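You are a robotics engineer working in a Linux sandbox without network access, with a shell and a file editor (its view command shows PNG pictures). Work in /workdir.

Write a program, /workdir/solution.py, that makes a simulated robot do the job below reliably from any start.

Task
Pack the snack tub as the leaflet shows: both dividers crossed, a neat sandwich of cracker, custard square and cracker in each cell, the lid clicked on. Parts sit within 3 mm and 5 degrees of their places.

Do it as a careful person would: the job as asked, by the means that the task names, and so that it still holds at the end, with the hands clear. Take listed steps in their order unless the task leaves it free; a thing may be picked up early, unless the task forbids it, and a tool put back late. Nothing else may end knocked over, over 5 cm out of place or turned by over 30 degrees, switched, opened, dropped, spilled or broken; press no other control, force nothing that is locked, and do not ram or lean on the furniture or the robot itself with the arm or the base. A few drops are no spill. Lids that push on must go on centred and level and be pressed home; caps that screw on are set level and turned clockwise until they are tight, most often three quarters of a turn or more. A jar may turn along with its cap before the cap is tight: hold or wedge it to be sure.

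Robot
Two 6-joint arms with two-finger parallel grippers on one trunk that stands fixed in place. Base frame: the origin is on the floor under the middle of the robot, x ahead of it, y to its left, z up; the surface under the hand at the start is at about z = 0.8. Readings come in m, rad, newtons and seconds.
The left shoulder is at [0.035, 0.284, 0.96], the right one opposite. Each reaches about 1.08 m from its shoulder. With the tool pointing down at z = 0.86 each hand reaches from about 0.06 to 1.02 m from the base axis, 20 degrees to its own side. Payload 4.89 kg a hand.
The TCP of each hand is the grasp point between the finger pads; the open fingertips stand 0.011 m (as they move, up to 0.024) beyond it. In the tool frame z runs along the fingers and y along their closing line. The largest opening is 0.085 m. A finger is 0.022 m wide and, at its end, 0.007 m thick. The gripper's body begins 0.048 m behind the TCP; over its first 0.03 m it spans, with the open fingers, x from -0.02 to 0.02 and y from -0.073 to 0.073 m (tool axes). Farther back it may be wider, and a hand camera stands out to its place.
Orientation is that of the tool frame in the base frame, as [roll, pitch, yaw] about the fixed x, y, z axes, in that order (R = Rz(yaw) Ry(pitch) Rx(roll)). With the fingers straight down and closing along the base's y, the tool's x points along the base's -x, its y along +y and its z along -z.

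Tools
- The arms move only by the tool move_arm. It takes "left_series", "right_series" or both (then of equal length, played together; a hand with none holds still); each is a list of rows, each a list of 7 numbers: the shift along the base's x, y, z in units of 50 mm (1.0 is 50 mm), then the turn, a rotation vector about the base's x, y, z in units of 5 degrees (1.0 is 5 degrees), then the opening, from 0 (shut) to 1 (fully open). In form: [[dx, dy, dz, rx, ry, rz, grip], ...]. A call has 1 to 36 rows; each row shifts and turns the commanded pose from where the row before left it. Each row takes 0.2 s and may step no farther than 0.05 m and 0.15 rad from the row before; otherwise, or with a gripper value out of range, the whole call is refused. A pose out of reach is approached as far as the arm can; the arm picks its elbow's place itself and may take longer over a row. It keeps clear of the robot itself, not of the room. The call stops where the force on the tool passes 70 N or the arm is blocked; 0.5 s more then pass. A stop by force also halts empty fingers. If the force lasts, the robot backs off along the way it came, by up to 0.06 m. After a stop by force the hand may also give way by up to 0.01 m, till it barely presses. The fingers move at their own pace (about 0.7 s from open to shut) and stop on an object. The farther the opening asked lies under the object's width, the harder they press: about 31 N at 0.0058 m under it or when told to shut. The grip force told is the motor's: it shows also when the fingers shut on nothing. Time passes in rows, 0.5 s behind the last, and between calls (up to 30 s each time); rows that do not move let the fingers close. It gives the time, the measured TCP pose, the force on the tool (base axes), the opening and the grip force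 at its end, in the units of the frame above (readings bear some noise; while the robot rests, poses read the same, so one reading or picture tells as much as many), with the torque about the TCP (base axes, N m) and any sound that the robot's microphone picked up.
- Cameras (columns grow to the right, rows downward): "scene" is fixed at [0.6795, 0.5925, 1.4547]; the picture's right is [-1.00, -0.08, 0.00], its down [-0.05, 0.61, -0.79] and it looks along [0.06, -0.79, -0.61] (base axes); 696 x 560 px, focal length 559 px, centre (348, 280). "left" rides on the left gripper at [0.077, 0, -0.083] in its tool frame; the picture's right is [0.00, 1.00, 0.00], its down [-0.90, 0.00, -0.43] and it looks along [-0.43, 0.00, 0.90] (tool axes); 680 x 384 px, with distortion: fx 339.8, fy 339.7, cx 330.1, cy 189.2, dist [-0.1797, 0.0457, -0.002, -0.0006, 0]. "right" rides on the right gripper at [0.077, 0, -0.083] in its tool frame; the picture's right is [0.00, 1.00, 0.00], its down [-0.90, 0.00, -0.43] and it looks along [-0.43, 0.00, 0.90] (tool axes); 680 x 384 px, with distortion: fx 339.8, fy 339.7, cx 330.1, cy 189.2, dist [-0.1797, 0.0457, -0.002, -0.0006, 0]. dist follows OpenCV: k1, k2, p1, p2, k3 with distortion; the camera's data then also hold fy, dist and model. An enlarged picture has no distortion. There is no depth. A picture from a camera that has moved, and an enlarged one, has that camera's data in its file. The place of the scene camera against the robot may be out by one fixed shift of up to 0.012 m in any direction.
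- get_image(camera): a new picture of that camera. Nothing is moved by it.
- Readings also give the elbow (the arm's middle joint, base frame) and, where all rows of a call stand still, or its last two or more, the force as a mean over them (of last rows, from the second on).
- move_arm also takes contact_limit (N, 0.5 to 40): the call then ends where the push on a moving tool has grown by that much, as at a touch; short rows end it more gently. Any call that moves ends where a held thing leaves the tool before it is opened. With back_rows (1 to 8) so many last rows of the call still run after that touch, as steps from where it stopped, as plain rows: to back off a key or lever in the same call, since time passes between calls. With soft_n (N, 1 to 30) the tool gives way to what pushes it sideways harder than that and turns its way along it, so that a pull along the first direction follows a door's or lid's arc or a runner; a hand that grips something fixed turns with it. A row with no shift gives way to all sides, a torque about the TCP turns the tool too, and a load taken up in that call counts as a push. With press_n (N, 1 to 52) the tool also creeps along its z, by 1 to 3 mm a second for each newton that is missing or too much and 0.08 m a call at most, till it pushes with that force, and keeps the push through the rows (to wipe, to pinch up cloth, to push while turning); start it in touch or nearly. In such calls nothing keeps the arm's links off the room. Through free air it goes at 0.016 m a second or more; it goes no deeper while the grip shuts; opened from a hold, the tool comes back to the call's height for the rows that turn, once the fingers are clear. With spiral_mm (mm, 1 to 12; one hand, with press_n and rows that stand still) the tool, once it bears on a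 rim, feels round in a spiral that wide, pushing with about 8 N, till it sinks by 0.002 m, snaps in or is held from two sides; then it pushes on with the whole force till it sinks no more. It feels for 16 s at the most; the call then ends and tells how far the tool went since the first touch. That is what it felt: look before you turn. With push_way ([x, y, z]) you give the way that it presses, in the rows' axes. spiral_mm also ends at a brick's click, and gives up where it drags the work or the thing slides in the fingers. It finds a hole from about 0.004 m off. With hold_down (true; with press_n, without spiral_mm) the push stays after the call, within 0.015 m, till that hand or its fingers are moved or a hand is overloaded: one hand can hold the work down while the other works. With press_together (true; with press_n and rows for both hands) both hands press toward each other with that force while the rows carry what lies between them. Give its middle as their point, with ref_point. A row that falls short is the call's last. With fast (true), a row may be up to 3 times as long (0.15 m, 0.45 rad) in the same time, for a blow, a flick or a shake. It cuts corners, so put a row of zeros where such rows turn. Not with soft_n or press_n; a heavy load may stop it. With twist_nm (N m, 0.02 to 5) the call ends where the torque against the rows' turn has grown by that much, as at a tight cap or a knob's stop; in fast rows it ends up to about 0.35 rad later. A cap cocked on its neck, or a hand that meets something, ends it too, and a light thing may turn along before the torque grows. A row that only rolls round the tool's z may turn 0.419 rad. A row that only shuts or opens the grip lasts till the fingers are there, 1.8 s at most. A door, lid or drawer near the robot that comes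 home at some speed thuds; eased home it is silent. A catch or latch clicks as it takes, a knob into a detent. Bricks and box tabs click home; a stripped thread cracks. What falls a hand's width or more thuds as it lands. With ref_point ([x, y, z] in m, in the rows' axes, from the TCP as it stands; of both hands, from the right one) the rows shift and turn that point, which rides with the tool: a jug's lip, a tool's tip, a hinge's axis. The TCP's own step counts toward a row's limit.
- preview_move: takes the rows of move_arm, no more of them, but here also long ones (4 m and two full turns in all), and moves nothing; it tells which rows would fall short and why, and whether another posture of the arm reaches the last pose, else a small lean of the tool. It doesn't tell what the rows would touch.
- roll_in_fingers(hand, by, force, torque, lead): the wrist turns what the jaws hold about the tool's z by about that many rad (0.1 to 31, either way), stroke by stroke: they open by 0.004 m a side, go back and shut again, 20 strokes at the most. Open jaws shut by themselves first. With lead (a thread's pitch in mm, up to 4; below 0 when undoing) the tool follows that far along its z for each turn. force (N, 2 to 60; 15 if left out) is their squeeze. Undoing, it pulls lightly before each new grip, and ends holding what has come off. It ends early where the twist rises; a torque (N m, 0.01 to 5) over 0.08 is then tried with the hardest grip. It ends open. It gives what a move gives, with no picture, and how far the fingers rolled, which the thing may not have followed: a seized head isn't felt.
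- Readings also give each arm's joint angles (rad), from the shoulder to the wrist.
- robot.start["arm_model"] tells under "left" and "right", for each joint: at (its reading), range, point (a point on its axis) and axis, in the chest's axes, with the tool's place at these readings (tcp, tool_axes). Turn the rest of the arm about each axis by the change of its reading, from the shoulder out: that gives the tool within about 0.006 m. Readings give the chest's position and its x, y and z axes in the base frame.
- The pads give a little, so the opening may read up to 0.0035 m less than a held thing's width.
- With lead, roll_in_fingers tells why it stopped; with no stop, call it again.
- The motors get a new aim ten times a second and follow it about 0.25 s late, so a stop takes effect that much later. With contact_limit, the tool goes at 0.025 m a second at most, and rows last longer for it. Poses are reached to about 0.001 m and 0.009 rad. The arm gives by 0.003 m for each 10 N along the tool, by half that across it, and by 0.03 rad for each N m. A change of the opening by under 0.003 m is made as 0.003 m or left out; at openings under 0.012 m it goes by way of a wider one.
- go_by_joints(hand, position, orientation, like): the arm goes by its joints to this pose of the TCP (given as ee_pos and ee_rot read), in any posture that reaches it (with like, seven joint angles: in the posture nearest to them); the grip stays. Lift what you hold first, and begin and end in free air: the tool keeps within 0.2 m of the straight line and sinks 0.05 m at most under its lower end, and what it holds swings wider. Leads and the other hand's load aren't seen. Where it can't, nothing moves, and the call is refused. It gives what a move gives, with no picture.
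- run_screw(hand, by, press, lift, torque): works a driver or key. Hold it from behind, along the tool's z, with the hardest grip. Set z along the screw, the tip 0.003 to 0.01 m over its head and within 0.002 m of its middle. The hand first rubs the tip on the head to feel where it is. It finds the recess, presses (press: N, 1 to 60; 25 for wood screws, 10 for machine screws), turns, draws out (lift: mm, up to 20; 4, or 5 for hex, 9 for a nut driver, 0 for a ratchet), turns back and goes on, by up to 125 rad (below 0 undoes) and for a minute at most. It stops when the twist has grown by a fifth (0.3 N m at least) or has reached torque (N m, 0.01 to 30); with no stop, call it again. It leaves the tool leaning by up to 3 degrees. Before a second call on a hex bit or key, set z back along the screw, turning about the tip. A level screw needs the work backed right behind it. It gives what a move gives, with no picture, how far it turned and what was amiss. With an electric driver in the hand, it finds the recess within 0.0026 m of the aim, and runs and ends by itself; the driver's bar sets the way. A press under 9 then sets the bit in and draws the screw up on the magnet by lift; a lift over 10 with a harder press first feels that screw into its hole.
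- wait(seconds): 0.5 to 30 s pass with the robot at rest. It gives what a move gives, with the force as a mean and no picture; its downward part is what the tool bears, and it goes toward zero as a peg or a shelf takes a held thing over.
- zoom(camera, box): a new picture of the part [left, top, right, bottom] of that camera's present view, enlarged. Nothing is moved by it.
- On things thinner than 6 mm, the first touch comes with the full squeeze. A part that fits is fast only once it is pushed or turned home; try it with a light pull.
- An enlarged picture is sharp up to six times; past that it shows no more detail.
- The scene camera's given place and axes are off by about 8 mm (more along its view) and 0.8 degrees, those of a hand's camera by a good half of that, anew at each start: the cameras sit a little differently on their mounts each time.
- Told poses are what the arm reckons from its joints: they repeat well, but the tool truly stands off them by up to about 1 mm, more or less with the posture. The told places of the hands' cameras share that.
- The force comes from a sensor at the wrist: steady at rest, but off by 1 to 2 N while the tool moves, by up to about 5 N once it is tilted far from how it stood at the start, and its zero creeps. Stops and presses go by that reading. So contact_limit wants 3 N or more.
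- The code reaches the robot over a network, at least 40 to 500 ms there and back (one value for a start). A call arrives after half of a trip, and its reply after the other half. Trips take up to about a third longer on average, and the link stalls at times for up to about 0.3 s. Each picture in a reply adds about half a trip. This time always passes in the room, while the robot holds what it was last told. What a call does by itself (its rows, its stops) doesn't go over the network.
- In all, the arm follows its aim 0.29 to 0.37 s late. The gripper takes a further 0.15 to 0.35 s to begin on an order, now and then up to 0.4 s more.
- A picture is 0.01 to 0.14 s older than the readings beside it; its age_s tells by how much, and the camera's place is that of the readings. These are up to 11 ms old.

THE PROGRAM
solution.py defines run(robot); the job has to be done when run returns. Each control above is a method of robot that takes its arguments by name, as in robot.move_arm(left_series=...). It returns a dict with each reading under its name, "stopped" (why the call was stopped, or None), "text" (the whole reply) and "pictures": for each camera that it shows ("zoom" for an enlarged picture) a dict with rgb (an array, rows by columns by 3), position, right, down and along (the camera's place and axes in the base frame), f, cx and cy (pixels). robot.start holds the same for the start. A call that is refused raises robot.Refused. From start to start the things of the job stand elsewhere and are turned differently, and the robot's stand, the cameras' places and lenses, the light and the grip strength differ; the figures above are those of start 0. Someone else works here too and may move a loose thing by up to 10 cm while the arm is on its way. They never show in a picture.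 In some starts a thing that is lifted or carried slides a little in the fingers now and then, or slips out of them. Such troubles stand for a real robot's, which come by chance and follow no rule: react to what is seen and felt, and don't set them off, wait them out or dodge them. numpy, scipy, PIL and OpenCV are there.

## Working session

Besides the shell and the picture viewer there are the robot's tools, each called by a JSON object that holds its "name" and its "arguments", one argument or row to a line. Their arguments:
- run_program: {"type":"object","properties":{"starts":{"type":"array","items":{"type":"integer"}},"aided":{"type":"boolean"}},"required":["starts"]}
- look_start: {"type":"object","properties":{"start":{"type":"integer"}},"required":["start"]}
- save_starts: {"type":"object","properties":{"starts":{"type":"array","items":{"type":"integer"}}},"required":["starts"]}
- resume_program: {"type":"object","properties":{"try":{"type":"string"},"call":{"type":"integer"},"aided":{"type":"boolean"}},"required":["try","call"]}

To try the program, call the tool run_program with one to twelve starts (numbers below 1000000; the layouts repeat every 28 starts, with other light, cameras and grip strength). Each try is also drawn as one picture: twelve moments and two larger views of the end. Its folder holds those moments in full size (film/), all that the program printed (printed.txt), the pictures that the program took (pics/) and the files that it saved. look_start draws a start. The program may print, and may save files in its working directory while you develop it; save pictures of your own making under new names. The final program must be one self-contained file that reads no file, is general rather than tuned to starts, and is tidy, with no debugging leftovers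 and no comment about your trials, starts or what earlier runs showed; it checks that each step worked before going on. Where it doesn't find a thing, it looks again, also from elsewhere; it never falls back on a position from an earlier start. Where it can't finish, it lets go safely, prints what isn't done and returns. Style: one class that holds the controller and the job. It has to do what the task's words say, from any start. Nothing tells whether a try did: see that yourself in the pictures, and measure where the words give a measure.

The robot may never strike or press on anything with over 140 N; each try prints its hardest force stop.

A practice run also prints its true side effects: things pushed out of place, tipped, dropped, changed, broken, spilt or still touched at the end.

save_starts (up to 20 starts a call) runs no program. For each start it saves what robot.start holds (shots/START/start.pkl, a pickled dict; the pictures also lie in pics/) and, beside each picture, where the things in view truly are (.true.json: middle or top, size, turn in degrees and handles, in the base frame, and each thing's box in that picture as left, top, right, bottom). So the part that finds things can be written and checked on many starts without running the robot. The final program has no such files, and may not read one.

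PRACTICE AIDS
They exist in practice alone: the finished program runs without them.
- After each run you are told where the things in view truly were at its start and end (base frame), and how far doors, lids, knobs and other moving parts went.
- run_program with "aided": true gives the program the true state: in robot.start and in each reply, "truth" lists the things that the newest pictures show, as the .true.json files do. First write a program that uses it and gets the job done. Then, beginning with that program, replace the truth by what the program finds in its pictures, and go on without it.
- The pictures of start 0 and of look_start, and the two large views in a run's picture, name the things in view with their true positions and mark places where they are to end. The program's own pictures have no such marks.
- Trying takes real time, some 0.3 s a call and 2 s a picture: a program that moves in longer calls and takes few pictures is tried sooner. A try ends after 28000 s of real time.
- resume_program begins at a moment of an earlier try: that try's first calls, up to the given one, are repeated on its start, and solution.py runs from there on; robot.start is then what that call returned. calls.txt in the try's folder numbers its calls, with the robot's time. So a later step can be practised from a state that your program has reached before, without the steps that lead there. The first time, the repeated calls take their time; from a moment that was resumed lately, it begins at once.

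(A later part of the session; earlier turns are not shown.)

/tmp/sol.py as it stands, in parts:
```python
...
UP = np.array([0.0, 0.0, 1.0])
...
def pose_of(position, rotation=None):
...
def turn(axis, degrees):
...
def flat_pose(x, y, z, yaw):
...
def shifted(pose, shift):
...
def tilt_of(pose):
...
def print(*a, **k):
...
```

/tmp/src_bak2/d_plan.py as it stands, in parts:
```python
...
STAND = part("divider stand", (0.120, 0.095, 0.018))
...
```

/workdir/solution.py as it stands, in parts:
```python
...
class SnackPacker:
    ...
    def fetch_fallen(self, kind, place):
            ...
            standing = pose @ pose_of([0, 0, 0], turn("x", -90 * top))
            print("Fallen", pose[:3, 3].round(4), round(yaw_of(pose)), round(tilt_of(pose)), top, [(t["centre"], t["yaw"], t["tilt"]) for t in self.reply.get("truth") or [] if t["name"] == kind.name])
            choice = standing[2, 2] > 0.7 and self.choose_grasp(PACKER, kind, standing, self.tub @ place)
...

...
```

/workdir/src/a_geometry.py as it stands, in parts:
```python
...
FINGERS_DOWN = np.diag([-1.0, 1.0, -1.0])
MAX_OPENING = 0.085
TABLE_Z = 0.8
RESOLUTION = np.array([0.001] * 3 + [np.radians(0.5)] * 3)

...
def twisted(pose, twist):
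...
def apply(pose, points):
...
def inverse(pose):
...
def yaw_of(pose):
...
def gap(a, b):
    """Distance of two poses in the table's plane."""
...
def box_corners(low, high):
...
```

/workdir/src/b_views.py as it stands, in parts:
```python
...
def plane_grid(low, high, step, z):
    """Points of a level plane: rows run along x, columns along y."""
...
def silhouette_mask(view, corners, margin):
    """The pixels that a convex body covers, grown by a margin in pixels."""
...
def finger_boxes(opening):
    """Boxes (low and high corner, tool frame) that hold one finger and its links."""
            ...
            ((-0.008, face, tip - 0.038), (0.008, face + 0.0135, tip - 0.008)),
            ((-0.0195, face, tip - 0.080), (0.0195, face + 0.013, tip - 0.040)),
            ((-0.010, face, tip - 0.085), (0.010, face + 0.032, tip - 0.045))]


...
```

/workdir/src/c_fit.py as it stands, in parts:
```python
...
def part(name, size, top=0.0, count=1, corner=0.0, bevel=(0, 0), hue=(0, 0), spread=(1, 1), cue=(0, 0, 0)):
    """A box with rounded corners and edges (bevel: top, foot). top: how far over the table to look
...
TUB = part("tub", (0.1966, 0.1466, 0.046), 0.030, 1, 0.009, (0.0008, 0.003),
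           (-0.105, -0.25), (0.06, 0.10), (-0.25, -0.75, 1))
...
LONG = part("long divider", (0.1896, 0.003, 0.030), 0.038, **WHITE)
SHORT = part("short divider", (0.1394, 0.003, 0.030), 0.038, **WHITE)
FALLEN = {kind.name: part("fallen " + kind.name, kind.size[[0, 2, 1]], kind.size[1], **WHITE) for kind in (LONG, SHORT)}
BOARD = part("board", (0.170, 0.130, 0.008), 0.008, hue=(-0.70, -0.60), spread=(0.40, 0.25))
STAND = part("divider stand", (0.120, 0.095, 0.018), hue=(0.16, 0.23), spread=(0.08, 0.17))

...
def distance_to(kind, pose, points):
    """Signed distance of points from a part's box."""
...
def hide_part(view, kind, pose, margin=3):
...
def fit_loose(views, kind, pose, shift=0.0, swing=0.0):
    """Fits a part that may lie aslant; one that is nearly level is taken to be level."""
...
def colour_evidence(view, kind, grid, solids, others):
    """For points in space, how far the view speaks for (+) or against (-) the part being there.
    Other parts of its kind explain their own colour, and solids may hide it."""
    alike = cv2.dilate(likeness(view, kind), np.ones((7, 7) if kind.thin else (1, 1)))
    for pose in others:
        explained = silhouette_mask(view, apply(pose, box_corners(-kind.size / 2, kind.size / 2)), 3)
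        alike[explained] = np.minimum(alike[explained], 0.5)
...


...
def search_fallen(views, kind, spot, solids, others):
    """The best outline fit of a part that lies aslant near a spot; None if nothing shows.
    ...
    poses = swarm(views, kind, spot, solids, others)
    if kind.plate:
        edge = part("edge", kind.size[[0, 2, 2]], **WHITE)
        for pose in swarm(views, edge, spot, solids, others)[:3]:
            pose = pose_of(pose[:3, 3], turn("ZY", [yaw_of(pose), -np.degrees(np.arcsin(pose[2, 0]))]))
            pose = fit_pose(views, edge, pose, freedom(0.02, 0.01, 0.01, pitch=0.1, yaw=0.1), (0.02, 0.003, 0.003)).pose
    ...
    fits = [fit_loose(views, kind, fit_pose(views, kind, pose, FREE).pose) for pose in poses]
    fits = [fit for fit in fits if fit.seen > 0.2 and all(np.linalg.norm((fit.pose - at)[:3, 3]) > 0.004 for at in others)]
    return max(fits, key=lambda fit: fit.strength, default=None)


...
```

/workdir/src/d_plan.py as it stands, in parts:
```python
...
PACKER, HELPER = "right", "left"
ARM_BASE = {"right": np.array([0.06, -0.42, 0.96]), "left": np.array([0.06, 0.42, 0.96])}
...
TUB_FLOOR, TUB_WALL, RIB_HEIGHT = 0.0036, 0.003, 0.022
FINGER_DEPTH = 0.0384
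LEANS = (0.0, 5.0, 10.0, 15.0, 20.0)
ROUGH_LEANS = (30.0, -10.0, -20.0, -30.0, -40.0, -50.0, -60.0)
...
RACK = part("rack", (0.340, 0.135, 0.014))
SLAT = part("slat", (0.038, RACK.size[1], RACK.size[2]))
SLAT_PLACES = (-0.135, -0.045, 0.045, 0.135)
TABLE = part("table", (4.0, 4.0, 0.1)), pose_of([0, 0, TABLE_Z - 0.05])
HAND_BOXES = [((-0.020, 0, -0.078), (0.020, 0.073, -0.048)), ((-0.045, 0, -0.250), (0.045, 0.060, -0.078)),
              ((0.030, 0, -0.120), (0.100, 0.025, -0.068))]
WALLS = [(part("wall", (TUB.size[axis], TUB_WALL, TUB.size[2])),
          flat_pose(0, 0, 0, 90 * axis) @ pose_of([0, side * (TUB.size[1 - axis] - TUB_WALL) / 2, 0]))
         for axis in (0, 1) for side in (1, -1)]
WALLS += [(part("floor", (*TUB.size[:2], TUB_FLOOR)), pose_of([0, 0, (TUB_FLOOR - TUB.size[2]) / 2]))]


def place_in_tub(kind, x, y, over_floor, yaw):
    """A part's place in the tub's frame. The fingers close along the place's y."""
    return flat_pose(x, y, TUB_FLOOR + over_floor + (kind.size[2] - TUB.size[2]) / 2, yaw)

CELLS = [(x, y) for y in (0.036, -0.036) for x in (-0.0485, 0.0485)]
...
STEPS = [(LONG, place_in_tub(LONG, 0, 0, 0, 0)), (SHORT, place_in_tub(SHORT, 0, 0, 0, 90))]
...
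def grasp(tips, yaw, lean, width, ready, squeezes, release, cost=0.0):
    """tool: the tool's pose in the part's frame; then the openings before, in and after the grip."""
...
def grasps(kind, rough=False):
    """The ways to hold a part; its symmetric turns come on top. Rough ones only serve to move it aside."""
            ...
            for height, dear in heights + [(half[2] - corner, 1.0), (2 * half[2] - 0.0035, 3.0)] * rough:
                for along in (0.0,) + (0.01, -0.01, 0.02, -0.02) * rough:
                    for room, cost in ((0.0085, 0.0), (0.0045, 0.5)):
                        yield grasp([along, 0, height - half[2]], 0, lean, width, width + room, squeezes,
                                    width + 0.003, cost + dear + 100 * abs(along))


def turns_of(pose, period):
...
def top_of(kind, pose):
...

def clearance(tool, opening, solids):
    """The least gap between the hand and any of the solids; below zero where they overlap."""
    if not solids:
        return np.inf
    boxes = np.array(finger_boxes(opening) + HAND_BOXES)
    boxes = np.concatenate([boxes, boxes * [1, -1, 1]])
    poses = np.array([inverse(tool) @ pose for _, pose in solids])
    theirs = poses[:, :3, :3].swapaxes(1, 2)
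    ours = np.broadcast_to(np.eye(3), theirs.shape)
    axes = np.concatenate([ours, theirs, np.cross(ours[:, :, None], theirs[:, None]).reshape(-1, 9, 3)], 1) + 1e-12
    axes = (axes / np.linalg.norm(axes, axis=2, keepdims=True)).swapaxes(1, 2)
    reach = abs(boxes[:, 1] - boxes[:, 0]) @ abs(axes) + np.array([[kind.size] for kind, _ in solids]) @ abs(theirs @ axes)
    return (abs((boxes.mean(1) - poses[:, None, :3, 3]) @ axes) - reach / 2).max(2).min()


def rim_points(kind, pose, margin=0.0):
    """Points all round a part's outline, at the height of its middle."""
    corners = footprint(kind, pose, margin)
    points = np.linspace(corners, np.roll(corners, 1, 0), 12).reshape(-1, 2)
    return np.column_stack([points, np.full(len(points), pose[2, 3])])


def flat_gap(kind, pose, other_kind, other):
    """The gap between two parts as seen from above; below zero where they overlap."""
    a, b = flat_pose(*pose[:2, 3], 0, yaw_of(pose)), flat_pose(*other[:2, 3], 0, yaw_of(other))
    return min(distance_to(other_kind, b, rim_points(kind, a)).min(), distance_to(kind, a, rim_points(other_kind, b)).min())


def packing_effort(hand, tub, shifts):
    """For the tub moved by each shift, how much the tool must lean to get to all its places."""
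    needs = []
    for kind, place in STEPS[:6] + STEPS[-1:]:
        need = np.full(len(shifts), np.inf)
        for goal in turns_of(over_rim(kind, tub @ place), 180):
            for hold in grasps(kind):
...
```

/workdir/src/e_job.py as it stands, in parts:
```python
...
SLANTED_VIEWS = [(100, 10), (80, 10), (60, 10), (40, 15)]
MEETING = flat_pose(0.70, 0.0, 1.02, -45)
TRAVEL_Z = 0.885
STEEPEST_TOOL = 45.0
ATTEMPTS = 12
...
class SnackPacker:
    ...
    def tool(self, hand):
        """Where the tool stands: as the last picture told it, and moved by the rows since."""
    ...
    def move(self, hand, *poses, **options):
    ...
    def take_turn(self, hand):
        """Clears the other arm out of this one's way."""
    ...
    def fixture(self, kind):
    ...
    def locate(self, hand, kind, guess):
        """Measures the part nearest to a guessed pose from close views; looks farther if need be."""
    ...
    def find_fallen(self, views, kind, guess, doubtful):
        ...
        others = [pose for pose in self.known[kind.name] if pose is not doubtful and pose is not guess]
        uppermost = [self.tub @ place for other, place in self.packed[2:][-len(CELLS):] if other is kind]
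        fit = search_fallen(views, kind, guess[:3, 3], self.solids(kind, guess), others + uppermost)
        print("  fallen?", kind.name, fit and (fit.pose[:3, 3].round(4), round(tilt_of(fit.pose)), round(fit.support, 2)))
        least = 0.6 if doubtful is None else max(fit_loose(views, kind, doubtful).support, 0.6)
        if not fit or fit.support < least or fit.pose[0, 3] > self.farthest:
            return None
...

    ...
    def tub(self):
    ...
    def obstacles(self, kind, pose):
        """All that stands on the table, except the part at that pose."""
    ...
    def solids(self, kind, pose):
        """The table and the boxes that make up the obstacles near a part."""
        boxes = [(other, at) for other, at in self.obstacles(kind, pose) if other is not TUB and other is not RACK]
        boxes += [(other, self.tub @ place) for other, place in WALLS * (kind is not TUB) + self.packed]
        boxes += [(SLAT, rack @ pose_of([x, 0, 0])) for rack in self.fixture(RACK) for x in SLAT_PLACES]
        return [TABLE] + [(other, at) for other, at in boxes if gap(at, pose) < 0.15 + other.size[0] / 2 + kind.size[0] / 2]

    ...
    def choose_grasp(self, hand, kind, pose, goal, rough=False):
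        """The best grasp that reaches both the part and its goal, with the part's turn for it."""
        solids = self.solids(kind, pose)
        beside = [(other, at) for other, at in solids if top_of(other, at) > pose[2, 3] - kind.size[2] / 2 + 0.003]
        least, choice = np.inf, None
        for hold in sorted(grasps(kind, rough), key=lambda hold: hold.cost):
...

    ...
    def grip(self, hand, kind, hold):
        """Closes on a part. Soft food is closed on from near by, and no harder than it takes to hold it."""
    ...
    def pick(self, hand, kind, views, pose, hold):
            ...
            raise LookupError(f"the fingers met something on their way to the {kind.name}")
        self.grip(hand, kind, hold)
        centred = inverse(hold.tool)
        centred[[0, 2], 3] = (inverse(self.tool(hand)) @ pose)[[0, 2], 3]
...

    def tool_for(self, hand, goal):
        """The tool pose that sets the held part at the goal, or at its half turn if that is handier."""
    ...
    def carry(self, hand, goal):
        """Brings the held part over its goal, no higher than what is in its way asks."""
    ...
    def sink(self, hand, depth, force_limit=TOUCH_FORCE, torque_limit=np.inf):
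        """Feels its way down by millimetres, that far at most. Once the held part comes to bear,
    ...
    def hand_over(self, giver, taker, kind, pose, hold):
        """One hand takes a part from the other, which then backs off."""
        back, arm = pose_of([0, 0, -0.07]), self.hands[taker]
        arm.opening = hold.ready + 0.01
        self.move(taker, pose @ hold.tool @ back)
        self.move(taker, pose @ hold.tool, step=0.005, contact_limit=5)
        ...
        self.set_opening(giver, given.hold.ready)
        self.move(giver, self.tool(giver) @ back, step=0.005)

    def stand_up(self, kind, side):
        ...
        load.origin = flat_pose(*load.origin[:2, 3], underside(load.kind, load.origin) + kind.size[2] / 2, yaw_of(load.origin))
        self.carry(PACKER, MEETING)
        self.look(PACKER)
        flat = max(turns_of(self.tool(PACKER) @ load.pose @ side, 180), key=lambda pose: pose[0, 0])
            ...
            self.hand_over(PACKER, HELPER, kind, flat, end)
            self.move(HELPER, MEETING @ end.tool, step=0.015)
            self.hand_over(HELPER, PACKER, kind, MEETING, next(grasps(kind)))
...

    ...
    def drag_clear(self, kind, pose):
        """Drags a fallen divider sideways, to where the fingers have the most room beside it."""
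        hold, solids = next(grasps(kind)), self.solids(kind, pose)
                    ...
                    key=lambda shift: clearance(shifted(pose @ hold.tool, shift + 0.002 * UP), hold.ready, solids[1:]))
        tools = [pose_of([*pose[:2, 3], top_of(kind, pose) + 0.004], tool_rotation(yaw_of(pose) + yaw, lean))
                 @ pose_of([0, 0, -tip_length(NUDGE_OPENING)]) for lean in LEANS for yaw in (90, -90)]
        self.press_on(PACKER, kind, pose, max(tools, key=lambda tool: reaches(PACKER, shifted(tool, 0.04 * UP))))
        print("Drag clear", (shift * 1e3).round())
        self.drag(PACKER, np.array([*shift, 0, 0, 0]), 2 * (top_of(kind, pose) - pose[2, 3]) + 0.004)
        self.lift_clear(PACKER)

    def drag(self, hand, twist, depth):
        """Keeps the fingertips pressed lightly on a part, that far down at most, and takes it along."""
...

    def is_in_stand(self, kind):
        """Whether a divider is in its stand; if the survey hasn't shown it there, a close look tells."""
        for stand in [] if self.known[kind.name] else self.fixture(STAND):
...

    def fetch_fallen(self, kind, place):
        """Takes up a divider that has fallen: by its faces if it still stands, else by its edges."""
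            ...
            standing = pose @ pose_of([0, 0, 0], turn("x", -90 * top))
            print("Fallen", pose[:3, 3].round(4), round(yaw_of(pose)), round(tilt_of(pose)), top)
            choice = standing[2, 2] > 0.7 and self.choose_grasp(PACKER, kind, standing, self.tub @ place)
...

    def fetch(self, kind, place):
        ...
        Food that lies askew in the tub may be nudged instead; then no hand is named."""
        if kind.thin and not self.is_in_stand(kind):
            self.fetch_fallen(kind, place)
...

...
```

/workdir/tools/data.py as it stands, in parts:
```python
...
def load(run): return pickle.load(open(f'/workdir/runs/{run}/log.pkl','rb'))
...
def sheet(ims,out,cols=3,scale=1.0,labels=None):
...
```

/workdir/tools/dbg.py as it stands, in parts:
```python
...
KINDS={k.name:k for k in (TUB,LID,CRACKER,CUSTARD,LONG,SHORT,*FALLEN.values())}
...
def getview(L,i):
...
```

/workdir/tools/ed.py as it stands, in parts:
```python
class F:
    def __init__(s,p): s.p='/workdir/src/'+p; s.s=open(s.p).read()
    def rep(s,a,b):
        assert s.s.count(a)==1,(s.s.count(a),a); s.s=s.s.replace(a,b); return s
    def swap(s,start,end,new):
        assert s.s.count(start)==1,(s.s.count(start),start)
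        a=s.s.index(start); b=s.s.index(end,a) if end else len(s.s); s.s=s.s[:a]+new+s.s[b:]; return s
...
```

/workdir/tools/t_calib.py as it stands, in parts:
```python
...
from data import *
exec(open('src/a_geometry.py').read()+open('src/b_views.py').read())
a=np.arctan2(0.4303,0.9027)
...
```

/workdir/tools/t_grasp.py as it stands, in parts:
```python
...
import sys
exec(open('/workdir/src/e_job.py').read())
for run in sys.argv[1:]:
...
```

```bash
cd /workdir/tools; awk '$1>474 && $1<640' ../runs/043_start12/out.txt | cut -c1-170; python3 dbg.py 043_start12 fits 590 625 | grep -v "genexpr\|cracker\|custard\|lid" | cut -c1-150; cat > /tmp/e7.py <<'EOF'
from ed import F
f=F('e_job.py')
f.rep('''MEETING = flat_pose(0.70, 0.0, 1.02, -45)''','''MEETING = pose_of([0.76, 0.0, 0.93], turn("ZY", [-45, 20]))''')
f.swap('''        self.carry(PACKER, MEETING)
''','''            self.move(HELPER, MEETING @ end.tool, step''','''        lying = shifted(self.tool_for(PACKER, MEETING), 0.008 * UP) @ load.pose
        flat = max(turns_of(lying @ side, 180), key=lambda pose: pose[0, 0])
        end = grasp([0.02 - kind.size[0] / 2, 0, 0], 0, 90, kind.size[1], 0.022, (0.0,), 0.022)
        waiting = MEETING @ end.tool @ STEP_BACK
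        try:
            self.move(HELPER, waiting, flat @ end.tool @ STEP_BACK)
            self.carry(PACKER, MEETING)
            self.hand_over(PACKER, HELPER, kind, flat, end)
''')
f.rep('''        back, arm = pose_of([0, 0, -0.07]), self.hands[taker]
''','''        arm = self.hands[taker]
''')
f.rep('pose @ hold.tool @ back)','pose @ hold.tool @ STEP_BACK)').rep('self.tool(giver) @ back','self.tool(giver) @ STEP_BACK')
f.rep('TRAVEL_Z = 0.885\n','STEP_BACK = pose_of([0, 0, -0.06])\nTRAVEL_Z = 0.885\n')
f.rep('''        self.grip(hand, kind, hold)
        centred''','''        if kind.plate:
            self.sink(hand, 0.006)
        self.grip(hand, kind, hold)
        centred''')
f.rep('''        fit = search_fallen(views, kind, guess[:3, 3], self.solids(kind, guess), others + uppermost)
''','''        solids = self.solids(kind, guess)
        for other, pose in solids:
            for view in views if kind.plate and other.name in FALLEN else ():
                hide_part(view, other, pose)
        fit = search_fallen(views, kind, guess[:3, 3], solids, others + uppermost)
''')
f.rep('''        least = 0.6 if doubtful is None else max(fit_loose(views, kind, doubtful).support, 0.6)
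''','''        least = max(0.0 if doubtful is None else fit_loose(views, kind, doubtful).support, 0.75 if kind.plate else 0.6)
''')
f.swap('''        """Whether a divider is in its stand;''','''    def fetch_fallen''','''        """Whether a close look finds the divider in its stand."""
        self.take_turn(PACKER)
        for guess in self.known[kind.name] or [shifted(stand, 0.014 * UP) for stand in self.fixture(STAND)]:
            with suppress(LookupError):
                self.locate(PACKER, kind, guess)
                return True
        self.known[kind.name] = []
        return False

''')
f.rep('''round(tilt_of(pose)), top)''','''round(tilt_of(pose)), top, [(t["centre"], t["yaw"], t["tilt"]) for t in self.reply.get("truth") or [] if t["name"] == kind.name])''')
f.save()
f=F('d_plan.py')
f.rep('''                for along in (0.0,) + (0.01, -0.01, 0.02, -0.02) * rough:
''','''                for along in (0.0,) + ((0.015, 0.03, 0.045) if kind.plate else (0.01, -0.01, 0.02, -0.02)) * rough:
''').rep('cost + dear + 100 * abs(along))','cost + dear + 6 * abs(along) / kind.size[0])').save()
EOF
PYTHONPATH=. python3 /tmp/e7.py; sed '1s/.*/FALL=dict(times=2,seed=2,near=0.3); ATTEMPTS=6/' x_fall.py > /tmp/x.py; ./build.sh dev /tmp/x.py
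```

```text
526    sags [-0.0014 -0.0006]
590   pushed (np.float64(6.35), np.float64(0.06137158516860394)) -0.0019067612912820886
597 long divider [0. 0.] off [-0.  -0.   5.1] -0.1 0.4 tub moved [-0.1  0.2]
597 Looking again: the long divider doesn't sit right.
629 long divider [0. 0.] off [-0.   0.   3.9] -0.1 0.5 tub moved [ 0.  -0.1]
595 IMG look_round/_look
597 IMG look_round/_look
      sits_right long divider sup 0.98 str 0.94 seen 1.00 g0.1 [ 0.9058 -0.1946  0.8237] -79.67 err [ 0.8 -1.6  4.7] y0 t0/0
610 IMG scan/_look
612 IMG scan/_look
615 IMG scan/_look
617 IMG scan/_look
619 IMG scan/_look
621 IMG scan/_look
623 IMG look_round/_look
1913 solution.py
```

{"name": "run_program", "arguments": {
  "starts": [3,5,8,12],
  "aided": true
}}

```text
start 3: the program ran to its end; ended at 1565 s after 784 calls; force stops 0; side effects: cs short is still touched; picture: runs/044_start3/film.png
truly, at the start (base frame, m): snack tub middle [0.935, -0.117, 0.823], turned -87.0 degrees; long divider middle [0.953, -0.359, 0.823], turned -99.0 degrees; short divider middle [0.898, -0.35, 0.823], turned -99.0 degrees; plain cracker middle [0.685, 0.2, 0.817], turned -84.0 degrees; plain cracker middle [0.754, 0.205, 0.817], turned -84.0 degrees; custard square middle [0.778, -0.199, 0.813], turned 149.0 degrees; plain cracker middle [0.691, 0.11, 0.817], turned -87.0 degrees; plain cracker middle [0.761, 0.115, 0.817], turned -88.0 degrees; custard square middle [0.689, -0.338, 0.813], turned 27.0 degrees; plain cracker middle [0.697, 0.021, 0.817], turned -86.0 degrees; plain cracker middle [0.767, 0.025, 0.817], turned -88.0 degrees; custard square middle [0.674, -0.194, 0.813], turned -176.0 degrees; plain cracker middle [0.704, -0.069, 0.817],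 turned -83.0 degrees; plain cracker middle [0.773, -0.064, 0.817], turned -85.0 degrees; custard square middle [0.812, -0.494, 0.805], turned -142.0 degrees; snack tub lid middle [0.919, 0.136, 0.814], turned -84.0 degrees
truly, at the end (base frame, m): snack tub middle [0.906, -0.137, 0.823], turned -88.0 degrees; long divider middle [0.826, -0.333, 0.809], turned -95.0 degrees; short divider middle [0.8, -0.334, 0.823], turned -95.0 degrees; plain cracker middle [0.754, 0.205, 0.817], turned -84.0 degrees; custard square middle [0.763, -0.201, 0.813], turned 143.0 degrees; plain cracker middle [0.691, 0.11, 0.817], turned -87.0 degrees; plain cracker middle [0.761, 0.115, 0.817], turned -88.0 degrees; custard square middle [0.663, -0.33, 0.813], turned 23.0 degrees; plain cracker middle [0.697, 0.021, 0.817], turned -86.0 degrees; plain cracker middle [0.767, 0.025, 0.817], turned -88.0 degrees; custard square middle [0.66, -0.185, 0.813], turned 178.0 degrees; plain cracker middle [0.704, -0.069, 0.817], turned -83.0 degrees; plain cracker middle [0.773, -0.064, 0.817], turned -85.0 degrees; custard square middle [0.812, -0.494, 0.805], turned -142.0 degrees; snack tub lid middle [0.919, 0.136, 0.814], turned -84.0 degrees; divider holder middle [0.828, -0.336, 0.808], turned -95.0 degrees
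116 DROP long divider [223.  38.  47.]
116 Looking again: staged.
175 Fallen [ 0.9299 -0.353   0.8144] 85 13 1 [([0.929, -0.353, 0.814], -96.0, 104)]
177 Drag clear [-20.   2.   0.]
258 Fallen [ 0.9112 -0.3499  0.8097] 81 0 1 [([0.911, -0.35, 0.809], -99.0, 90)]
260 Drag clear [-20.   3.   0.]
325 Fallen [ 0.8918 -0.3454  0.8097] 81 0 1 [([0.891, -0.346, 0.809], -99.0, 90)]
327 Drag clear [-10.   2.   0.]
370 Fallen [ 0.8818 -0.3431  0.8098] 81 0 1 [([0.881, -0.343, 0.809], -99.0, 90)]
372 Drag clear [-20.   3.   0.]
427 Looking again: the fingers can't get at the fallen long divider.
479 Fallen [ 0.863  -0.3386  0.8096] 81 0 1 [([0.862, -0.339, 0.809], -99.0, 90)]
481 Drag clear [-20.   3.   0.]
546 Fallen [ 0.8441 -0.3344  0.8098] 85 0 1 [([0.843, -0.335, 0.809], -95.0, 90)]
549 Looking again: the arm was stopped: stopped in row 4 (right hand): the force on the tool changed by as much as was asked; the commanded pose now lies 
601 Fallen [ 0.8441 -0.3345  0.8098] 85 0 1 [([0.843, -0.335, 0.809], -95.0, 90)]
603 Drag clear [-20.   2.   0.]
666 Fallen [ 0.8266 -0.3326  0.8098] 85 0 1 [([0.826, -0.333, 0.809], -95.0, 90)]
669 Looking again: the arm was stopped: stopped in row 5 (right hand): the force on the tool changed by as much as was asked; the commanded pose now lies 
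725 Fallen [ 0.8267 -0.3327  0.8097] 85 0 1 [([0.826, -0.333, 0.809], -95.0, 90)]
728 Looking again: the arm was stopped: stopped in row 4 (right hand): the force on the tool changed by as much as was asked; the commanded pose now lies 
781 Fallen [ 0.8266 -0.3326  0.8098] 85 0 1 [([0.826, -0.333, 0.809], -95.0, 90)]
784 Looking again: the arm was stopped: stopped in row 4 (right hand): the force on the tool changed by as much as was asked; the commanded pose now lies 
784 Gave up the long divider could not be put in its place

start 5: the program ran to its end; ended at 1045 s after 455 calls; force stops 0; side effects: none; picture: runs/044_start5/film.png
truly, at the start (base frame, m): snack tub middle [0.935, -0.221, 0.823], turned -101.0 degrees; long divider middle [0.958, -0.507, 0.823], turned -124.0 degrees; short divider middle [0.911, -0.475, 0.823], turned -124.0 degrees; plain cracker middle [0.703, 0.121, 0.817], turned -93.0 degrees; plain cracker middle [0.772, 0.116, 0.817], turned -93.0 degrees; custard square middle [0.694, -0.434, 0.813], turned 137.0 degrees; plain cracker middle [0.696, 0.031, 0.817], turned -95.0 degrees; plain cracker middle [0.766, 0.026, 0.817], turned -96.0 degrees; custard square middle [0.778, -0.43, 0.813], turned -84.0 degrees; plain cracker middle [0.689, -0.058, 0.817], turned -95.0 degrees; plain cracker middle [0.759, -0.064, 0.817], turned -96.0 degrees; custard square middle [0.786, -0.354, 0.813], turned 7.0 degrees; plain cracker middle [0.683, -0.148, 0.817], turned -92.0 degrees; plain cracker middle [0.753, -0.153, 0.817], turned -93.0 degrees; custard square middle [0.792, -0.551, 0.805], turned 136.0 degrees; snack tub lid middle [0.933, 0.034, 0.814], turned -105.0 degrees
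truly, at the end (base frame, m): snack tub middle [0.896, -0.241, 0.823], turned -86.0 degrees; long divider middle [0.941, -0.473, 0.823], turned 62.0 degrees; short divider middle [0.912, -0.476, 0.823], turned -124.0 degrees; plain cracker middle [0.703, 0.121, 0.817], turned -93.0 degrees; plain cracker middle [0.772, 0.116, 0.817], turned -93.0 degrees; custard square middle [0.694, -0.434, 0.813], turned 137.0 degrees; plain cracker middle [0.696, 0.031, 0.817], turned -95.0 degrees; plain cracker middle [0.766, 0.026, 0.817], turned -96.0 degrees; custard square middle [0.778, -0.43, 0.813], turned -84.0 degrees; plain cracker middle [0.689, -0.058, 0.817], turned -95.0 degrees; plain cracker middle [0.759, -0.064, 0.817], turned -96.0 degrees; custard square middle [0.786, -0.354, 0.813], turned 7.0 degrees; plain cracker middle [0.683, -0.148, 0.817], turned -92.0 degrees; plain cracker middle [0.753, -0.153, 0.817], turned -93.0 degrees; custard square middle [0.792, -0.551, 0.805], turned 136.0 degrees; snack tub lid middle [0.933, 0.034, 0.814], turned -105.0 degrees
116 DROP long divider [107.  17.  59.]
116 Looking again: staged.
185 Fallen [ 0.9353 -0.3817  0.838 ] 67 12 -1 [([0.935, -0.381, 0.838], -113.0, 96)]
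227 DROP long divider [218.  34.  59.]
227 Looking again: staged.
287 Looking again: no long divider is where one was seen.
343 Looking again: no long divider is where one was seen.
399 Looking again: no long divider is where one was seen.
455 Looking again: no long divider is where one was seen.
455 Gave up the long divider could not be put in its place

start 8: the program ran to its end; ended at 1571 s after 682 calls; force stops 0; side effects: cs tub is still touched; picture: runs/044_start8/film.png
truly, at the start (base frame, m): snack tub middle [0.875, -0.057, 0.823], turned -81.0 degrees; long divider middle [0.893, -0.33, 0.823], turned -80.0 degrees; short divider middle [0.837, -0.339, 0.823], turned -80.0 degrees; plain cracker middle [0.65, 0.267, 0.817], turned -90.0 degrees; plain cracker middle [0.72, 0.265, 0.817], turned -90.0 degrees; custard square middle [0.714, -0.188, 0.813], turned -93.0 degrees; plain cracker middle [0.648, 0.177, 0.817], turned -92.0 degrees; plain cracker middle [0.718, 0.175, 0.817], turned -94.0 degrees; custard square middle [0.69, -0.283, 0.813], turned 7.0 degrees; plain cracker middle [0.646, 0.087, 0.817], turned -92.0 degrees; plain cracker middle [0.716, 0.085, 0.817], turned -94.0 degrees; custard square middle [0.646, -0.184, 0.813], turned -96.0 degrees; plain cracker middle [0.644, -0.003, 0.817], turned -89.0 degrees; plain cracker middle [0.714, -0.005, 0.817], turned -91.0 degrees; custard square middle [0.732, -0.446, 0.805], turned 51.0 degrees; snack tub lid middle [0.855, 0.203, 0.814], turned -93.0 degrees
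truly, at the end (base frame, m): snack tub middle [0.846, -0.095, 0.823], turned -81.0 degrees; long divider middle [0.846, -0.096, 0.819], turned -81.0 degrees; short divider middle [0.846, -0.227, 0.801], turned 5.0 degrees; plain cracker middle [0.65, 0.267, 0.817], turned -90.0 degrees; plain cracker middle [0.72, 0.265, 0.817], turned -90.0 degrees; custard square middle [0.714, -0.188, 0.813], turned -93.0 degrees; plain cracker middle [0.648, 0.177, 0.817], turned -92.0 degrees; plain cracker middle [0.718, 0.175, 0.817], turned -94.0 degrees; custard square middle [0.69, -0.283, 0.813], turned 7.0 degrees; plain cracker middle [0.646, 0.087, 0.817], turned -92.0 degrees; plain cracker middle [0.716, 0.085, 0.817], turned -94.0 degrees; custard square middle [0.646, -0.184, 0.813], turned -96.0 degrees; plain cracker middle [0.644, -0.003, 0.817], turned -89.0 degrees; plain cracker middle [0.714, -0.005, 0.817], turned -91.0 degrees; custard square middle [0.732, -0.446, 0.805], turned 51.0 degrees; snack tub lid middle [0.855, 0.203, 0.814], turned -93.0 degrees
116 DROP long divider [237.   7.  32.]
116 Looking again: staged.
173 DROP long divider [62.  2. 59.]
173 Looking again: staged.
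244 Fallen [ 0.8584 -0.1523  0.8484] 100 89 1 [([0.857, -0.152, 0.848], -80.0, 19)]
381 DROP short divider [156. -28.  59.]
381 Looking again: staged.
440 Fallen [ 0.8467 -0.2277  0.8016] 5 0 -1 [([0.846, -0.227, 0.801], 5.0, 90)]
446 Looking again: the fingers met something on their way to the fallen short divider.
502 Fallen [ 0.8469 -0.2279  0.802 ] 5 0 -1 [([0.846, -0.227, 0.801], 5.0, 90)]
508 Looking again: the fingers met something on their way to the fallen short divider.
560 Fallen [ 0.8467 -0.2277  0.8019] 5 0 -1 [([0.846, -0.227, 0.801], 5.0, 90)]
566 Looking again: the fingers met something on their way to the fallen short divider.
618 Fallen [ 0.8467 -0.2279  0.8021] 5 0 -1 [([0.846, -0.227, 0.801], 5.0, 90)]
624 Looking again: the fingers met something on their way to the fallen short divider.
676 Fallen [ 0.8467 -0.2279  0.8023] 5 0 -1 [([0.846, -0.227, 0.801], 5.0, 90)]
682 Looking again: the fingers met something on their way to the fallen short divider.
682 Gave up the short divider could not be put in its place

start 12: the program ran to its end; ended at 3939 s after 1889 calls; force stops 0; side effects: none; picture: runs/044_start12/film.png
truly, at the start (base frame, m): snack tub middle [0.924, -0.18, 0.823], turned 97.0 degrees; long divider middle [0.906, -0.4, 0.823], turned -85.0 degrees; short divider middle [0.85, -0.404, 0.823], turned -85.0 degrees; plain cracker middle [0.682, 0.103, 0.817], turned -89.0 degrees; plain cracker middle [0.752, 0.102, 0.817], turned -89.0 degrees; custard square middle [0.771, -0.526, 0.805], turned -173.0 degrees; plain cracker middle [0.681, 0.013, 0.817], turned -91.0 degrees; plain cracker middle [0.751, 0.012, 0.817], turned -92.0 degrees; custard square middle [0.74, -0.257, 0.813], turned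 98.0 degrees; plain cracker middle [0.681, -0.077, 0.817], turned -91.0 degrees; plain cracker middle [0.751, -0.078, 0.817], turned -92.0 degrees; custard square middle [0.679, -0.35, 0.813], turned 144.0 degrees; plain cracker middle [0.681, -0.167, 0.817], turned -88.0 degrees; plain cracker middle [0.751, -0.168, 0.817], turned -89.0 degrees; custard square middle [0.676, -0.516, 0.805], turned -22.0 degrees; snack tub lid middle [0.936, 0.074, 0.814], turned -95.0 degrees
truly, at the end (base frame, m): snack tub middle [0.887, -0.204, 0.823], turned 102.0 degrees; long divider middle [0.887, -0.204, 0.819], turned -79.0 degrees; short divider middle [0.887, -0.204, 0.819], turned 11.0 degrees; plain cracker middle [0.682, 0.103, 0.817], turned -89.0 degrees; plain cracker middle [0.752, 0.102, 0.817], turned -89.0 degrees; custard square middle [0.771, -0.526, 0.805], turned -173.0 degrees; plain cracker middle [0.681, 0.013, 0.817], turned -91.0 degrees; plain cracker middle [0.751, 0.012, 0.817], turned -92.0 degrees; custard square middle [0.74, -0.257, 0.813], turned 98.0 degrees; plain cracker middle [0.681, -0.077, 0.817], turned -91.0 degrees; plain cracker middle [0.751, -0.078, 0.817], turned -92.0 degrees; custard square middle [0.679, -0.35, 0.813], turned 144.0 degrees; plain cracker middle [0.681, -0.167, 0.817], turned -88.0 degrees; plain cracker middle [0.751, -0.168, 0.817], turned -89.0 degrees; custard square middle [0.676, -0.516, 0.805], turned -22.0 degrees; snack tub lid middle [0.936, 0.074, 0.814], turned -95.0 degrees
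116 DROP long divider [ 80. -10.  59.]
116 Looking again: staged.
227 Looking again: no fallen long divider is where one was seen.
285 Fallen [ 0.8903 -0.2543  0.8454] -83 89 1 [([0.888, -0.253, 0.848], -84.0, 18)]
299 DROP long divider [ 54. -11.  57.]
299 Looking again: staged.
358 Fallen [ 0.868  -0.2426  0.8309] 94 15 1 [([0.867, -0.241, 0.831], -86.0, 92)]
521 DROP short divider [138. -52.  59.]
521 Looking again: staged.
576 Fallen [ 0.8631 -0.3617  0.8187] 133 0 1 [([0.863, -0.361, 0.817], -47.0, 90)]
616 DROP short divider [20. -5. 59.]
616 Looking again: staged.
727 Fallen [ 0.8937 -0.2087  0.8501] 176 82 -1 [([0.893, -0.208, 0.85], -4.0, 25)]
729 Drag clear [ -1. -20.   0.]
910 Fallen [ 0.8918 -0.2073  0.8366] -7 7 -1 [([0.891, -0.207, 0.836], -7.0, 87)]
1189 Looking again: the short divider doesn't find its grooves.
1469 Fallen [ 0.8932 -0.2094  0.8497] 172 89 -1 [([0.893, -0.209, 0.849], -8.0, 176)]
1471 Drag clear [ 1. 10. -0.]
1602 Fallen [ 0.8448 -0.2119  0.806 ] 110 0 1 [([0.844, -0.211, 0.805], -70.0, 90)]
1618 Looking again: the fingers closed to 26 mm on the fallen short divider.
1674 Fallen [ 0.8466 -0.2111  0.8057] 109 0 1 [([0.846, -0.21, 0.805], -70.0, 90)]
1690 Looking again: the fingers closed to 27 mm on the fallen short divider.
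1746 Fallen [ 0.8472 -0.211   0.8058] 109 0 1 [([0.847, -0.21, 0.805], -71.0, 90)]
```

```bash
cd /workdir/tools; python3 dbg.py 044_start8 list 445 447 | cut -c1-130; python3 dbg.py 044_start5 fits 250 288 | grep -v "genexpr\|cracker\|custard\|lid" | cut -c1-130; python3 - <<'EOF'
from dbg import *
L=load('044_start5'); M=load('044_start3')
print([ (i,L[i]['stack'][-5:-2]) for i in range(250,288) if 'state' in L[i]][::2])
sheet([getview(L,i).rgb for i in (257,281)]+[getview(M,i).rgb for i in (254,258)],'a.png',2,0.9)
EOF
```

```text
445 fetch_fallen/pick/move 2 [ 0.8757 -0.2245  0.8447] F [-1.3, 0.9, 0.4] w 34.3 0.0N 
446 fetch/fetch_fallen/pick 8 [ 0.8765 -0.2249  0.8311] F [-1.6, -0.2, 0.6] w 34.3 0.1N stopped in row 7 (right hand): the force o
250 IMG scan/_look
252 IMG scan/_look
254 IMG scan/_look
256 IMG look_round/_look
258 IMG look_round/_look
260 IMG look_round/_look
262 IMG look_round/_look
      sits_right long divider sup 0.05 str 0.01 seen 1.00 g0.0 [ 0.8974 -0.2416  0.8185] -87.05 err [-43.6 231.4  -4.5] y31 t0/0
264 IMG look_round/_look
266 IMG look_round/_look
      detect long divider sup 0.99 str 0.98 seen 1.00 g0.1 [ 0.9414 -0.4736  0.823 ] 61.89 err [ 0.4 -0.6 -0. ] y-0 t0/0
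268 IMG look_round/_look
270 IMG look_round/_look
      detect long divider sup 1.00 str 0.98 seen 1.00 g0.1 [ 0.9414 -0.4738  0.823 ] 61.90 err [ 0.4 -0.8  0. ] y-0 t0/0
273 IMG look_round/_look
275 IMG look_round/_look
      detect long divider sup 0.69 str 0.34 seen 0.63 g0.0 [ 0.9499 -0.4726  0.823 ] 59.97 err [ 8.9  0.4 -0. ] y-2 t0/0
277 IMG look_round/_look
279 IMG look_round/_look
      detect long divider sup 0.66 str 0.32 seen 0.63 g0.0 [ 0.9511 -0.4704  0.823 ] 60.46 err [10.1  2.6 -0. ] y-2 t0/0
281 IMG look_round/_look
283 IMG look_round/_look
      detect long divider sup 0.56 str 0.29 seen 0.79 g0.0 [ 0.9456 -0.4765  0.823 ] 62.92 err [ 4.6 -3.5 -0. ] y1 t0/0
285 IMG look_round/_look
287 IMG look_round/_look
      detect long divider sup 0.72 str 0.34 seen 0.64 g0.0 [ 0.9534 -0.4656  0.823 ] 60.82 err [12.4  7.4 -0. ] y-1 t0/0
[(250, ['pack', 'survey', 'scan']), (254, ['pack', 'survey', 'scan']), (258, ['make_tub_reachable', 'locate', 'look_round']), (262, ['sits_right', 'locate', 'look_round']), (266, ['is_in_stand', 'locate', 'look_round']), (270, ['fetch', 'locate', 'look_round']), (275, ['fetch', 'locate', 'look_round']), (279, ['fetch', 'locate', 'look_round']), (283, ['fetch', 'locate', 'look_round']), (287, ['fetch', 'locate', 'look_round'])]Traceback (most recent call last):
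  File "<stdin>", line 4, in <module>
  File "/workdir/tools/dbg.py", line 8, in getview
    e=L[i]; st=e['state']; h=e['args']['camera']
               ~^^^^^^^^^
KeyError: 'state'
```

View /workdir/view/a.png

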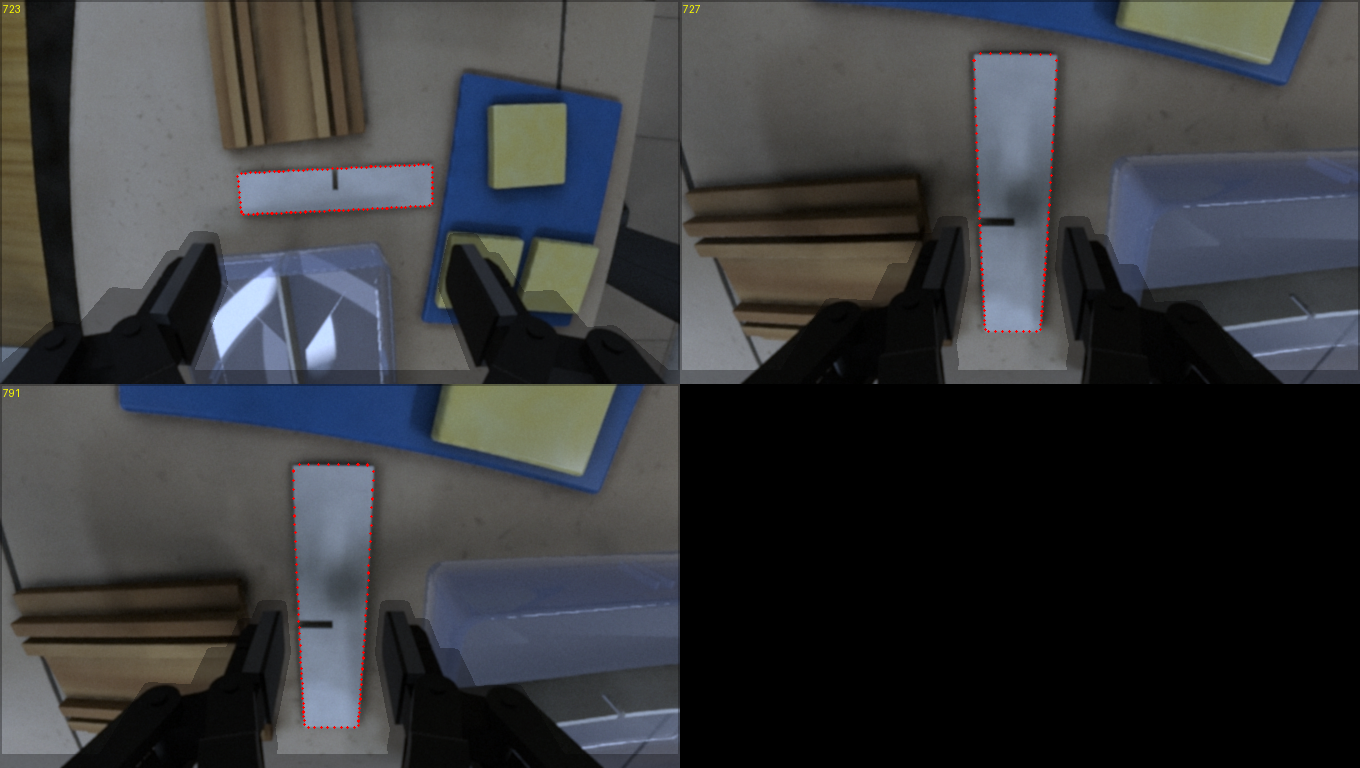

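```bash
cd /workdir/tools; cat > /tmp/e8.py <<'EOF'
from ed import F
f=F('b_views.py')
f.rep('''            ((-0.0195, face, tip - 0.080), (0.0195, face + 0.013, tip - 0.040)),
            ((-0.010, face, tip - 0.085), (0.010, face + 0.032, tip - 0.045))]''','''            ((-0.0195, face, tip - 0.080), (0.0195, face + 0.013, tip - 0.040)),
            ((-0.010, face, tip - 0.085), (0.010, face + 0.032, tip - FINGER_DEPTH))]''').save()
F('a_geometry.py').rep('MAX_OPENING = 0.085\n','MAX_OPENING = 0.085\nFINGER_DEPTH = 0.0384\n').save()
f=F('c_fit.py')
f.rep('(0.120, 0.095, 0.018)','(0.120, 0.100, 0.016)')
f.rep('''    for pose in others:
        explained = silhouette_mask(view, apply(pose, box_corners(-kind.size / 2, kind.size / 2)), 3)''','''    for other, pose in others:
        explained = silhouette_mask(view, apply(pose, box_corners(-other.size / 2, other.size / 2)), 3)''')
f.rep('Other parts of its kind explain their own colour','Other parts that look like it explain their own colour')
f.rep('all(np.linalg.norm((fit.pose - at)[:3, 3]) > 0.004 for at in others)]','all(distance_to(*other, fit.pose[:3, 3]) > 0.001 for other in others)]')
f.save()
f=F('d_plan.py')
f.rep('FINGER_DEPTH = 0.0384\n','')
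f.rep('''SLAT = part("slat", (0.038, RACK.size[1], RACK.size[2]))
''','')
f.rep('''pose_of([0, 0, (TUB_FLOOR - TUB.size[2]) / 2]))]
''','''pose_of([0, 0, (TUB_FLOOR - TUB.size[2]) / 2]))]
PIECES = {TUB.name: WALLS,
          RACK.name: [(part("slat", (0.038, *RACK.size[1:])), pose_of([x, 0, 0])) for x in SLAT_PLACES],
          STAND.name: [(part("rails", (STAND.size[0], 0.020, STAND.size[2])), pose_of([0, y, 0])) for y in (0.028, -0.028)]
          + [(part("foot", (*STAND.size[:2], 0.008)), pose_of([0, 0, -0.004]))]}
''')
f.rep('''((0.015, 0.03, 0.045) if kind.plate else''','''((0.015, 0.03, 0.045, half[0] - 0.011) if kind.plate else''')
f.rep('''def clearance(tool, opening, solids):
    """The least gap between the hand and any of the solids; below zero where they overlap."""
    if not solids:
        return np.inf
    boxes = np.array(finger_boxes(opening) + HAND_BOXES)
    boxes = np.concatenate([boxes, boxes * [1, -1, 1]])
    poses = np.array([inverse(tool) @ pose for _, pose in solids])''','''def box_gap(frame, boxes, solids):
    """The least gap between boxes (low and high corner) in a frame and any of the solids; below zero where they overlap."""
    if not solids:
        return np.inf
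    poses = np.array([inverse(frame) @ pose for _, pose in solids])''')
f.rep('''def rim_points(''','''def clearance(tool, opening, solids):
    boxes = np.array(finger_boxes(opening) + HAND_BOXES)
    return box_gap(tool, np.concatenate([boxes, boxes * [1, -1, 1]]), solids)


def standing_beside(kind, pose, solids):
    """The solids that rise above what the part lies on."""
    return [(other, at) for other, at in solids if top_of(other, at) > pose[2, 3] - kind.size[2] / 2 + 0.003]


def way_out(kind, pose, solids):
    """A short, free shift and turn of a fallen divider that makes room for the fingers beside it."""
    beside, body = standing_beside(kind, pose, solids), np.array([[-kind.size / 2, kind.size / 2]])
    tight = min(box_gap(pose, body, beside), 0.003) - 0.001
    holds = [grasp([along, 0, -0.001], 0, 0, kind.size[1], kind.size[1] + 0.0085, (), 0)
             for along in np.linspace(-1, 1, 5) * (kind.size[0] / 2 - 0.011)]
    level = flat_pose(*pose[:3, 3], yaw_of(pose))
    twists = [np.array([*apply(level, spot)[:2] - level[:2, 3], 0, 0, 0, np.radians(swing)])
              for spot in plane_grid((-0.08, -0.06), (0.081, 0.061), 0.01, 0.0).reshape(-1, 3)
              for swing in (0, 20, -20) if np.linalg.norm(spot) > 0.005]

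    def merit(twist):
        if any(box_gap(twisted(pose, share * twist), body, beside) < tight for share in np.linspace(1, 0.125, 8)):
            return -np.inf
        room = max(clearance(twisted(level, twist) @ hold.tool, hold.ready, beside) for hold in holds)
        return min(room, 0.004) - 0.05 * np.linalg.norm(twist * [1, 1, 0, 0, 0, 0.05])

    best = max(twists, key=merit)
    if not np.isfinite(merit(best)):
        raise LookupError(f"the {kind.name} is wedged in")
    return best


def rim_points(''')
f.save()
f=F('e_job.py')
f.swap('''        boxes = [(other, at) for other, at in self.obstacles(kind, pose) if other is not TUB''','''        return [TABLE] +''','''        boxes = [(piece, at @ place) for other, at in self.obstacles(kind, pose)
                 for piece, place in PIECES.get(other.name, [(other, np.eye(4))])]
        boxes += [(other, self.tub @ place) for other, place in self.packed]
''')
f.rep('''        beside = [(other, at) for other, at in solids if top_of(other, at) > pose[2, 3] - kind.size[2] / 2 + 0.003]
''','''        beside = standing_beside(kind, pose, solids)
''')
f.swap('''        uppermost = [self.tub @ place''','''        print("  fallen?"''','''        solids = self.solids(kind, guess)
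        alike = [(kind, pose) for pose in others] + [(other, at) for other, at in solids if kind.plate and other.name in FALLEN]
        alike += [(other, self.tub @ place) for other, place in self.packed[2:][-len(CELLS):] if other is kind]
        fit = search_fallen(views, kind, guess[:3, 3], solids, alike)
''')
f.swap('''        """Drags a fallen divider sideways''','''        tools = [pose_of([*pose[:2, 3], top_of''','''        """Drags a fallen divider to where the fingers have room beside it."""
        twist = way_out(kind, pose, self.solids(kind, pose))
''')
f.rep('''print("Drag clear", (shift * 1e3).round())
        self.drag(PACKER, np.array([*shift, 0, 0, 0]),''','''print("Drag clear", (twist[:2] * 1e3).round(), round(np.degrees(twist[5])))
        self.drag(PACKER, twist,''')
f.rep('''    def is_in_stand(self, kind):
        """Whether a close look finds the divider in its stand."""''','''    def is_in_stand(self, kind, place):
        """Whether a close look finds the divider in its stand, ready to be taken."""''')
f.rep('''                self.locate(PACKER, kind, guess)
                return True
''','''                pose = self.locate(PACKER, kind, guess)[0]
                if any(self.choose_grasp(hand, kind, pose, self.tub @ place) for hand in ARM_BASE):
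                    return True
''').rep('self.is_in_stand(kind):','self.is_in_stand(kind, place):')
f.save()
EOF
PYTHONPATH=. python3 /tmp/e8.py; grep -n "SLAT\b" ../src/*; cat > t_x.py <<'EOF'
from dbg import *
import time
for run,i,kind in (('044_start3',258,LONG),('044_start8',440,SHORT),('043_start8',654,SHORT),('044_start12',1602,SHORT),('043_start12',796,SHORT),('044_start5',270,LONG)):
    L=load(run); st=L[i]['state']; tub=st['known']['tub'][0]; k=FALLEN[kind.name]
    pose=[n for n in L[i]['notes'] if n['kind'] in (k.name,kind.name)]; n=max(pose,key=lambda n:n['strength']); pose=n['pose']
    if n['kind']==kind.name: pose=pose@pose_of([0,0,0],turn('x',90))
    fx={'board':BOARD,'rack':RACK,'divider stand':STAND}
    obst=[(KINDS[m],p) for m,ps in st['known'].items() for p in ps if kind.name not in m]+[(fx[m],p if m!='divider stand' else shifted(p,-0.001*UP)) for m,p in st['fixtures']]
    solids=[TABLE]+[(pc,at@pl) for o,at in obst for pc,pl in PIECES.get(o.name,[(o,np.eye(4))])]+[(LONG,tub@STEPS[0][1])]*(kind is SHORT)
    solids=[s for s in solids if gap(s[1],pose)<0.3 or s is TABLE]
    ok=[(round(h.cost,1),(h.tool[0,3]*1e3).round()) for h in grasps(k,True) for s in turns_of(pose,180) if tilt_of(s@h.tool)<45 and min(clearance(s@h.tool,o,solids) for o in (h.ready,h.width))>-0.0005]
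    t=time.time()
    try: w=way_out(k,pose,solids)
    except LookupError as e: w=e
    print(run,pose[:3,3],round(yaw_of(pose)),round(tilt_of(pose)),len(ok),sorted(ok)[:2],w,round(time.time()-t,1))
EOF
python3 t_x.py
```

```text
044_start3 [ 0.9112 -0.35    0.8097] 81 1 126 [(np.float64(2.7), np.float64(84.0)), (np.float64(2.7), np.float64(84.0))] [-0.0099  0.0015  0.      0.      0.      0.    ] 1.4
044_start8 [ 0.8467 -0.2277  0.8016] 5 0 3 [(np.float64(5.6), np.float64(67.0)), (np.float64(6.6), np.float64(71.0))] [-0.0081 -0.0208  0.      0.      0.      0.    ] 0.4
043_start8 [ 0.8269 -0.261   0.8029] 6 0 52 [(np.float64(1.9), np.float64(45.0)), (np.float64(2.4), np.float64(43.0))] [-0.0099 -0.0011  0.      0.      0.      0.    ] 2.3
044_start12 [ 0.8448 -0.2119  0.806 ] 110 0 0 [] [ 0.0033 -0.0094  0.      0.      0.      0.    ] 0.3
043_start12 [ 0.8681 -0.377   0.8151] 95 20 86 [(np.float64(1.9), np.float64(45.0)), (np.float64(2.4), np.float64(43.0))] [0.01   0.0009 0.     0.     0.     0.    ] 1.1
044_start5 [ 0.9414 -0.4738  0.823 ] 62 90 0 [] [0.0047 0.0088 0.     0.     0.     0.    ] 0.7
```

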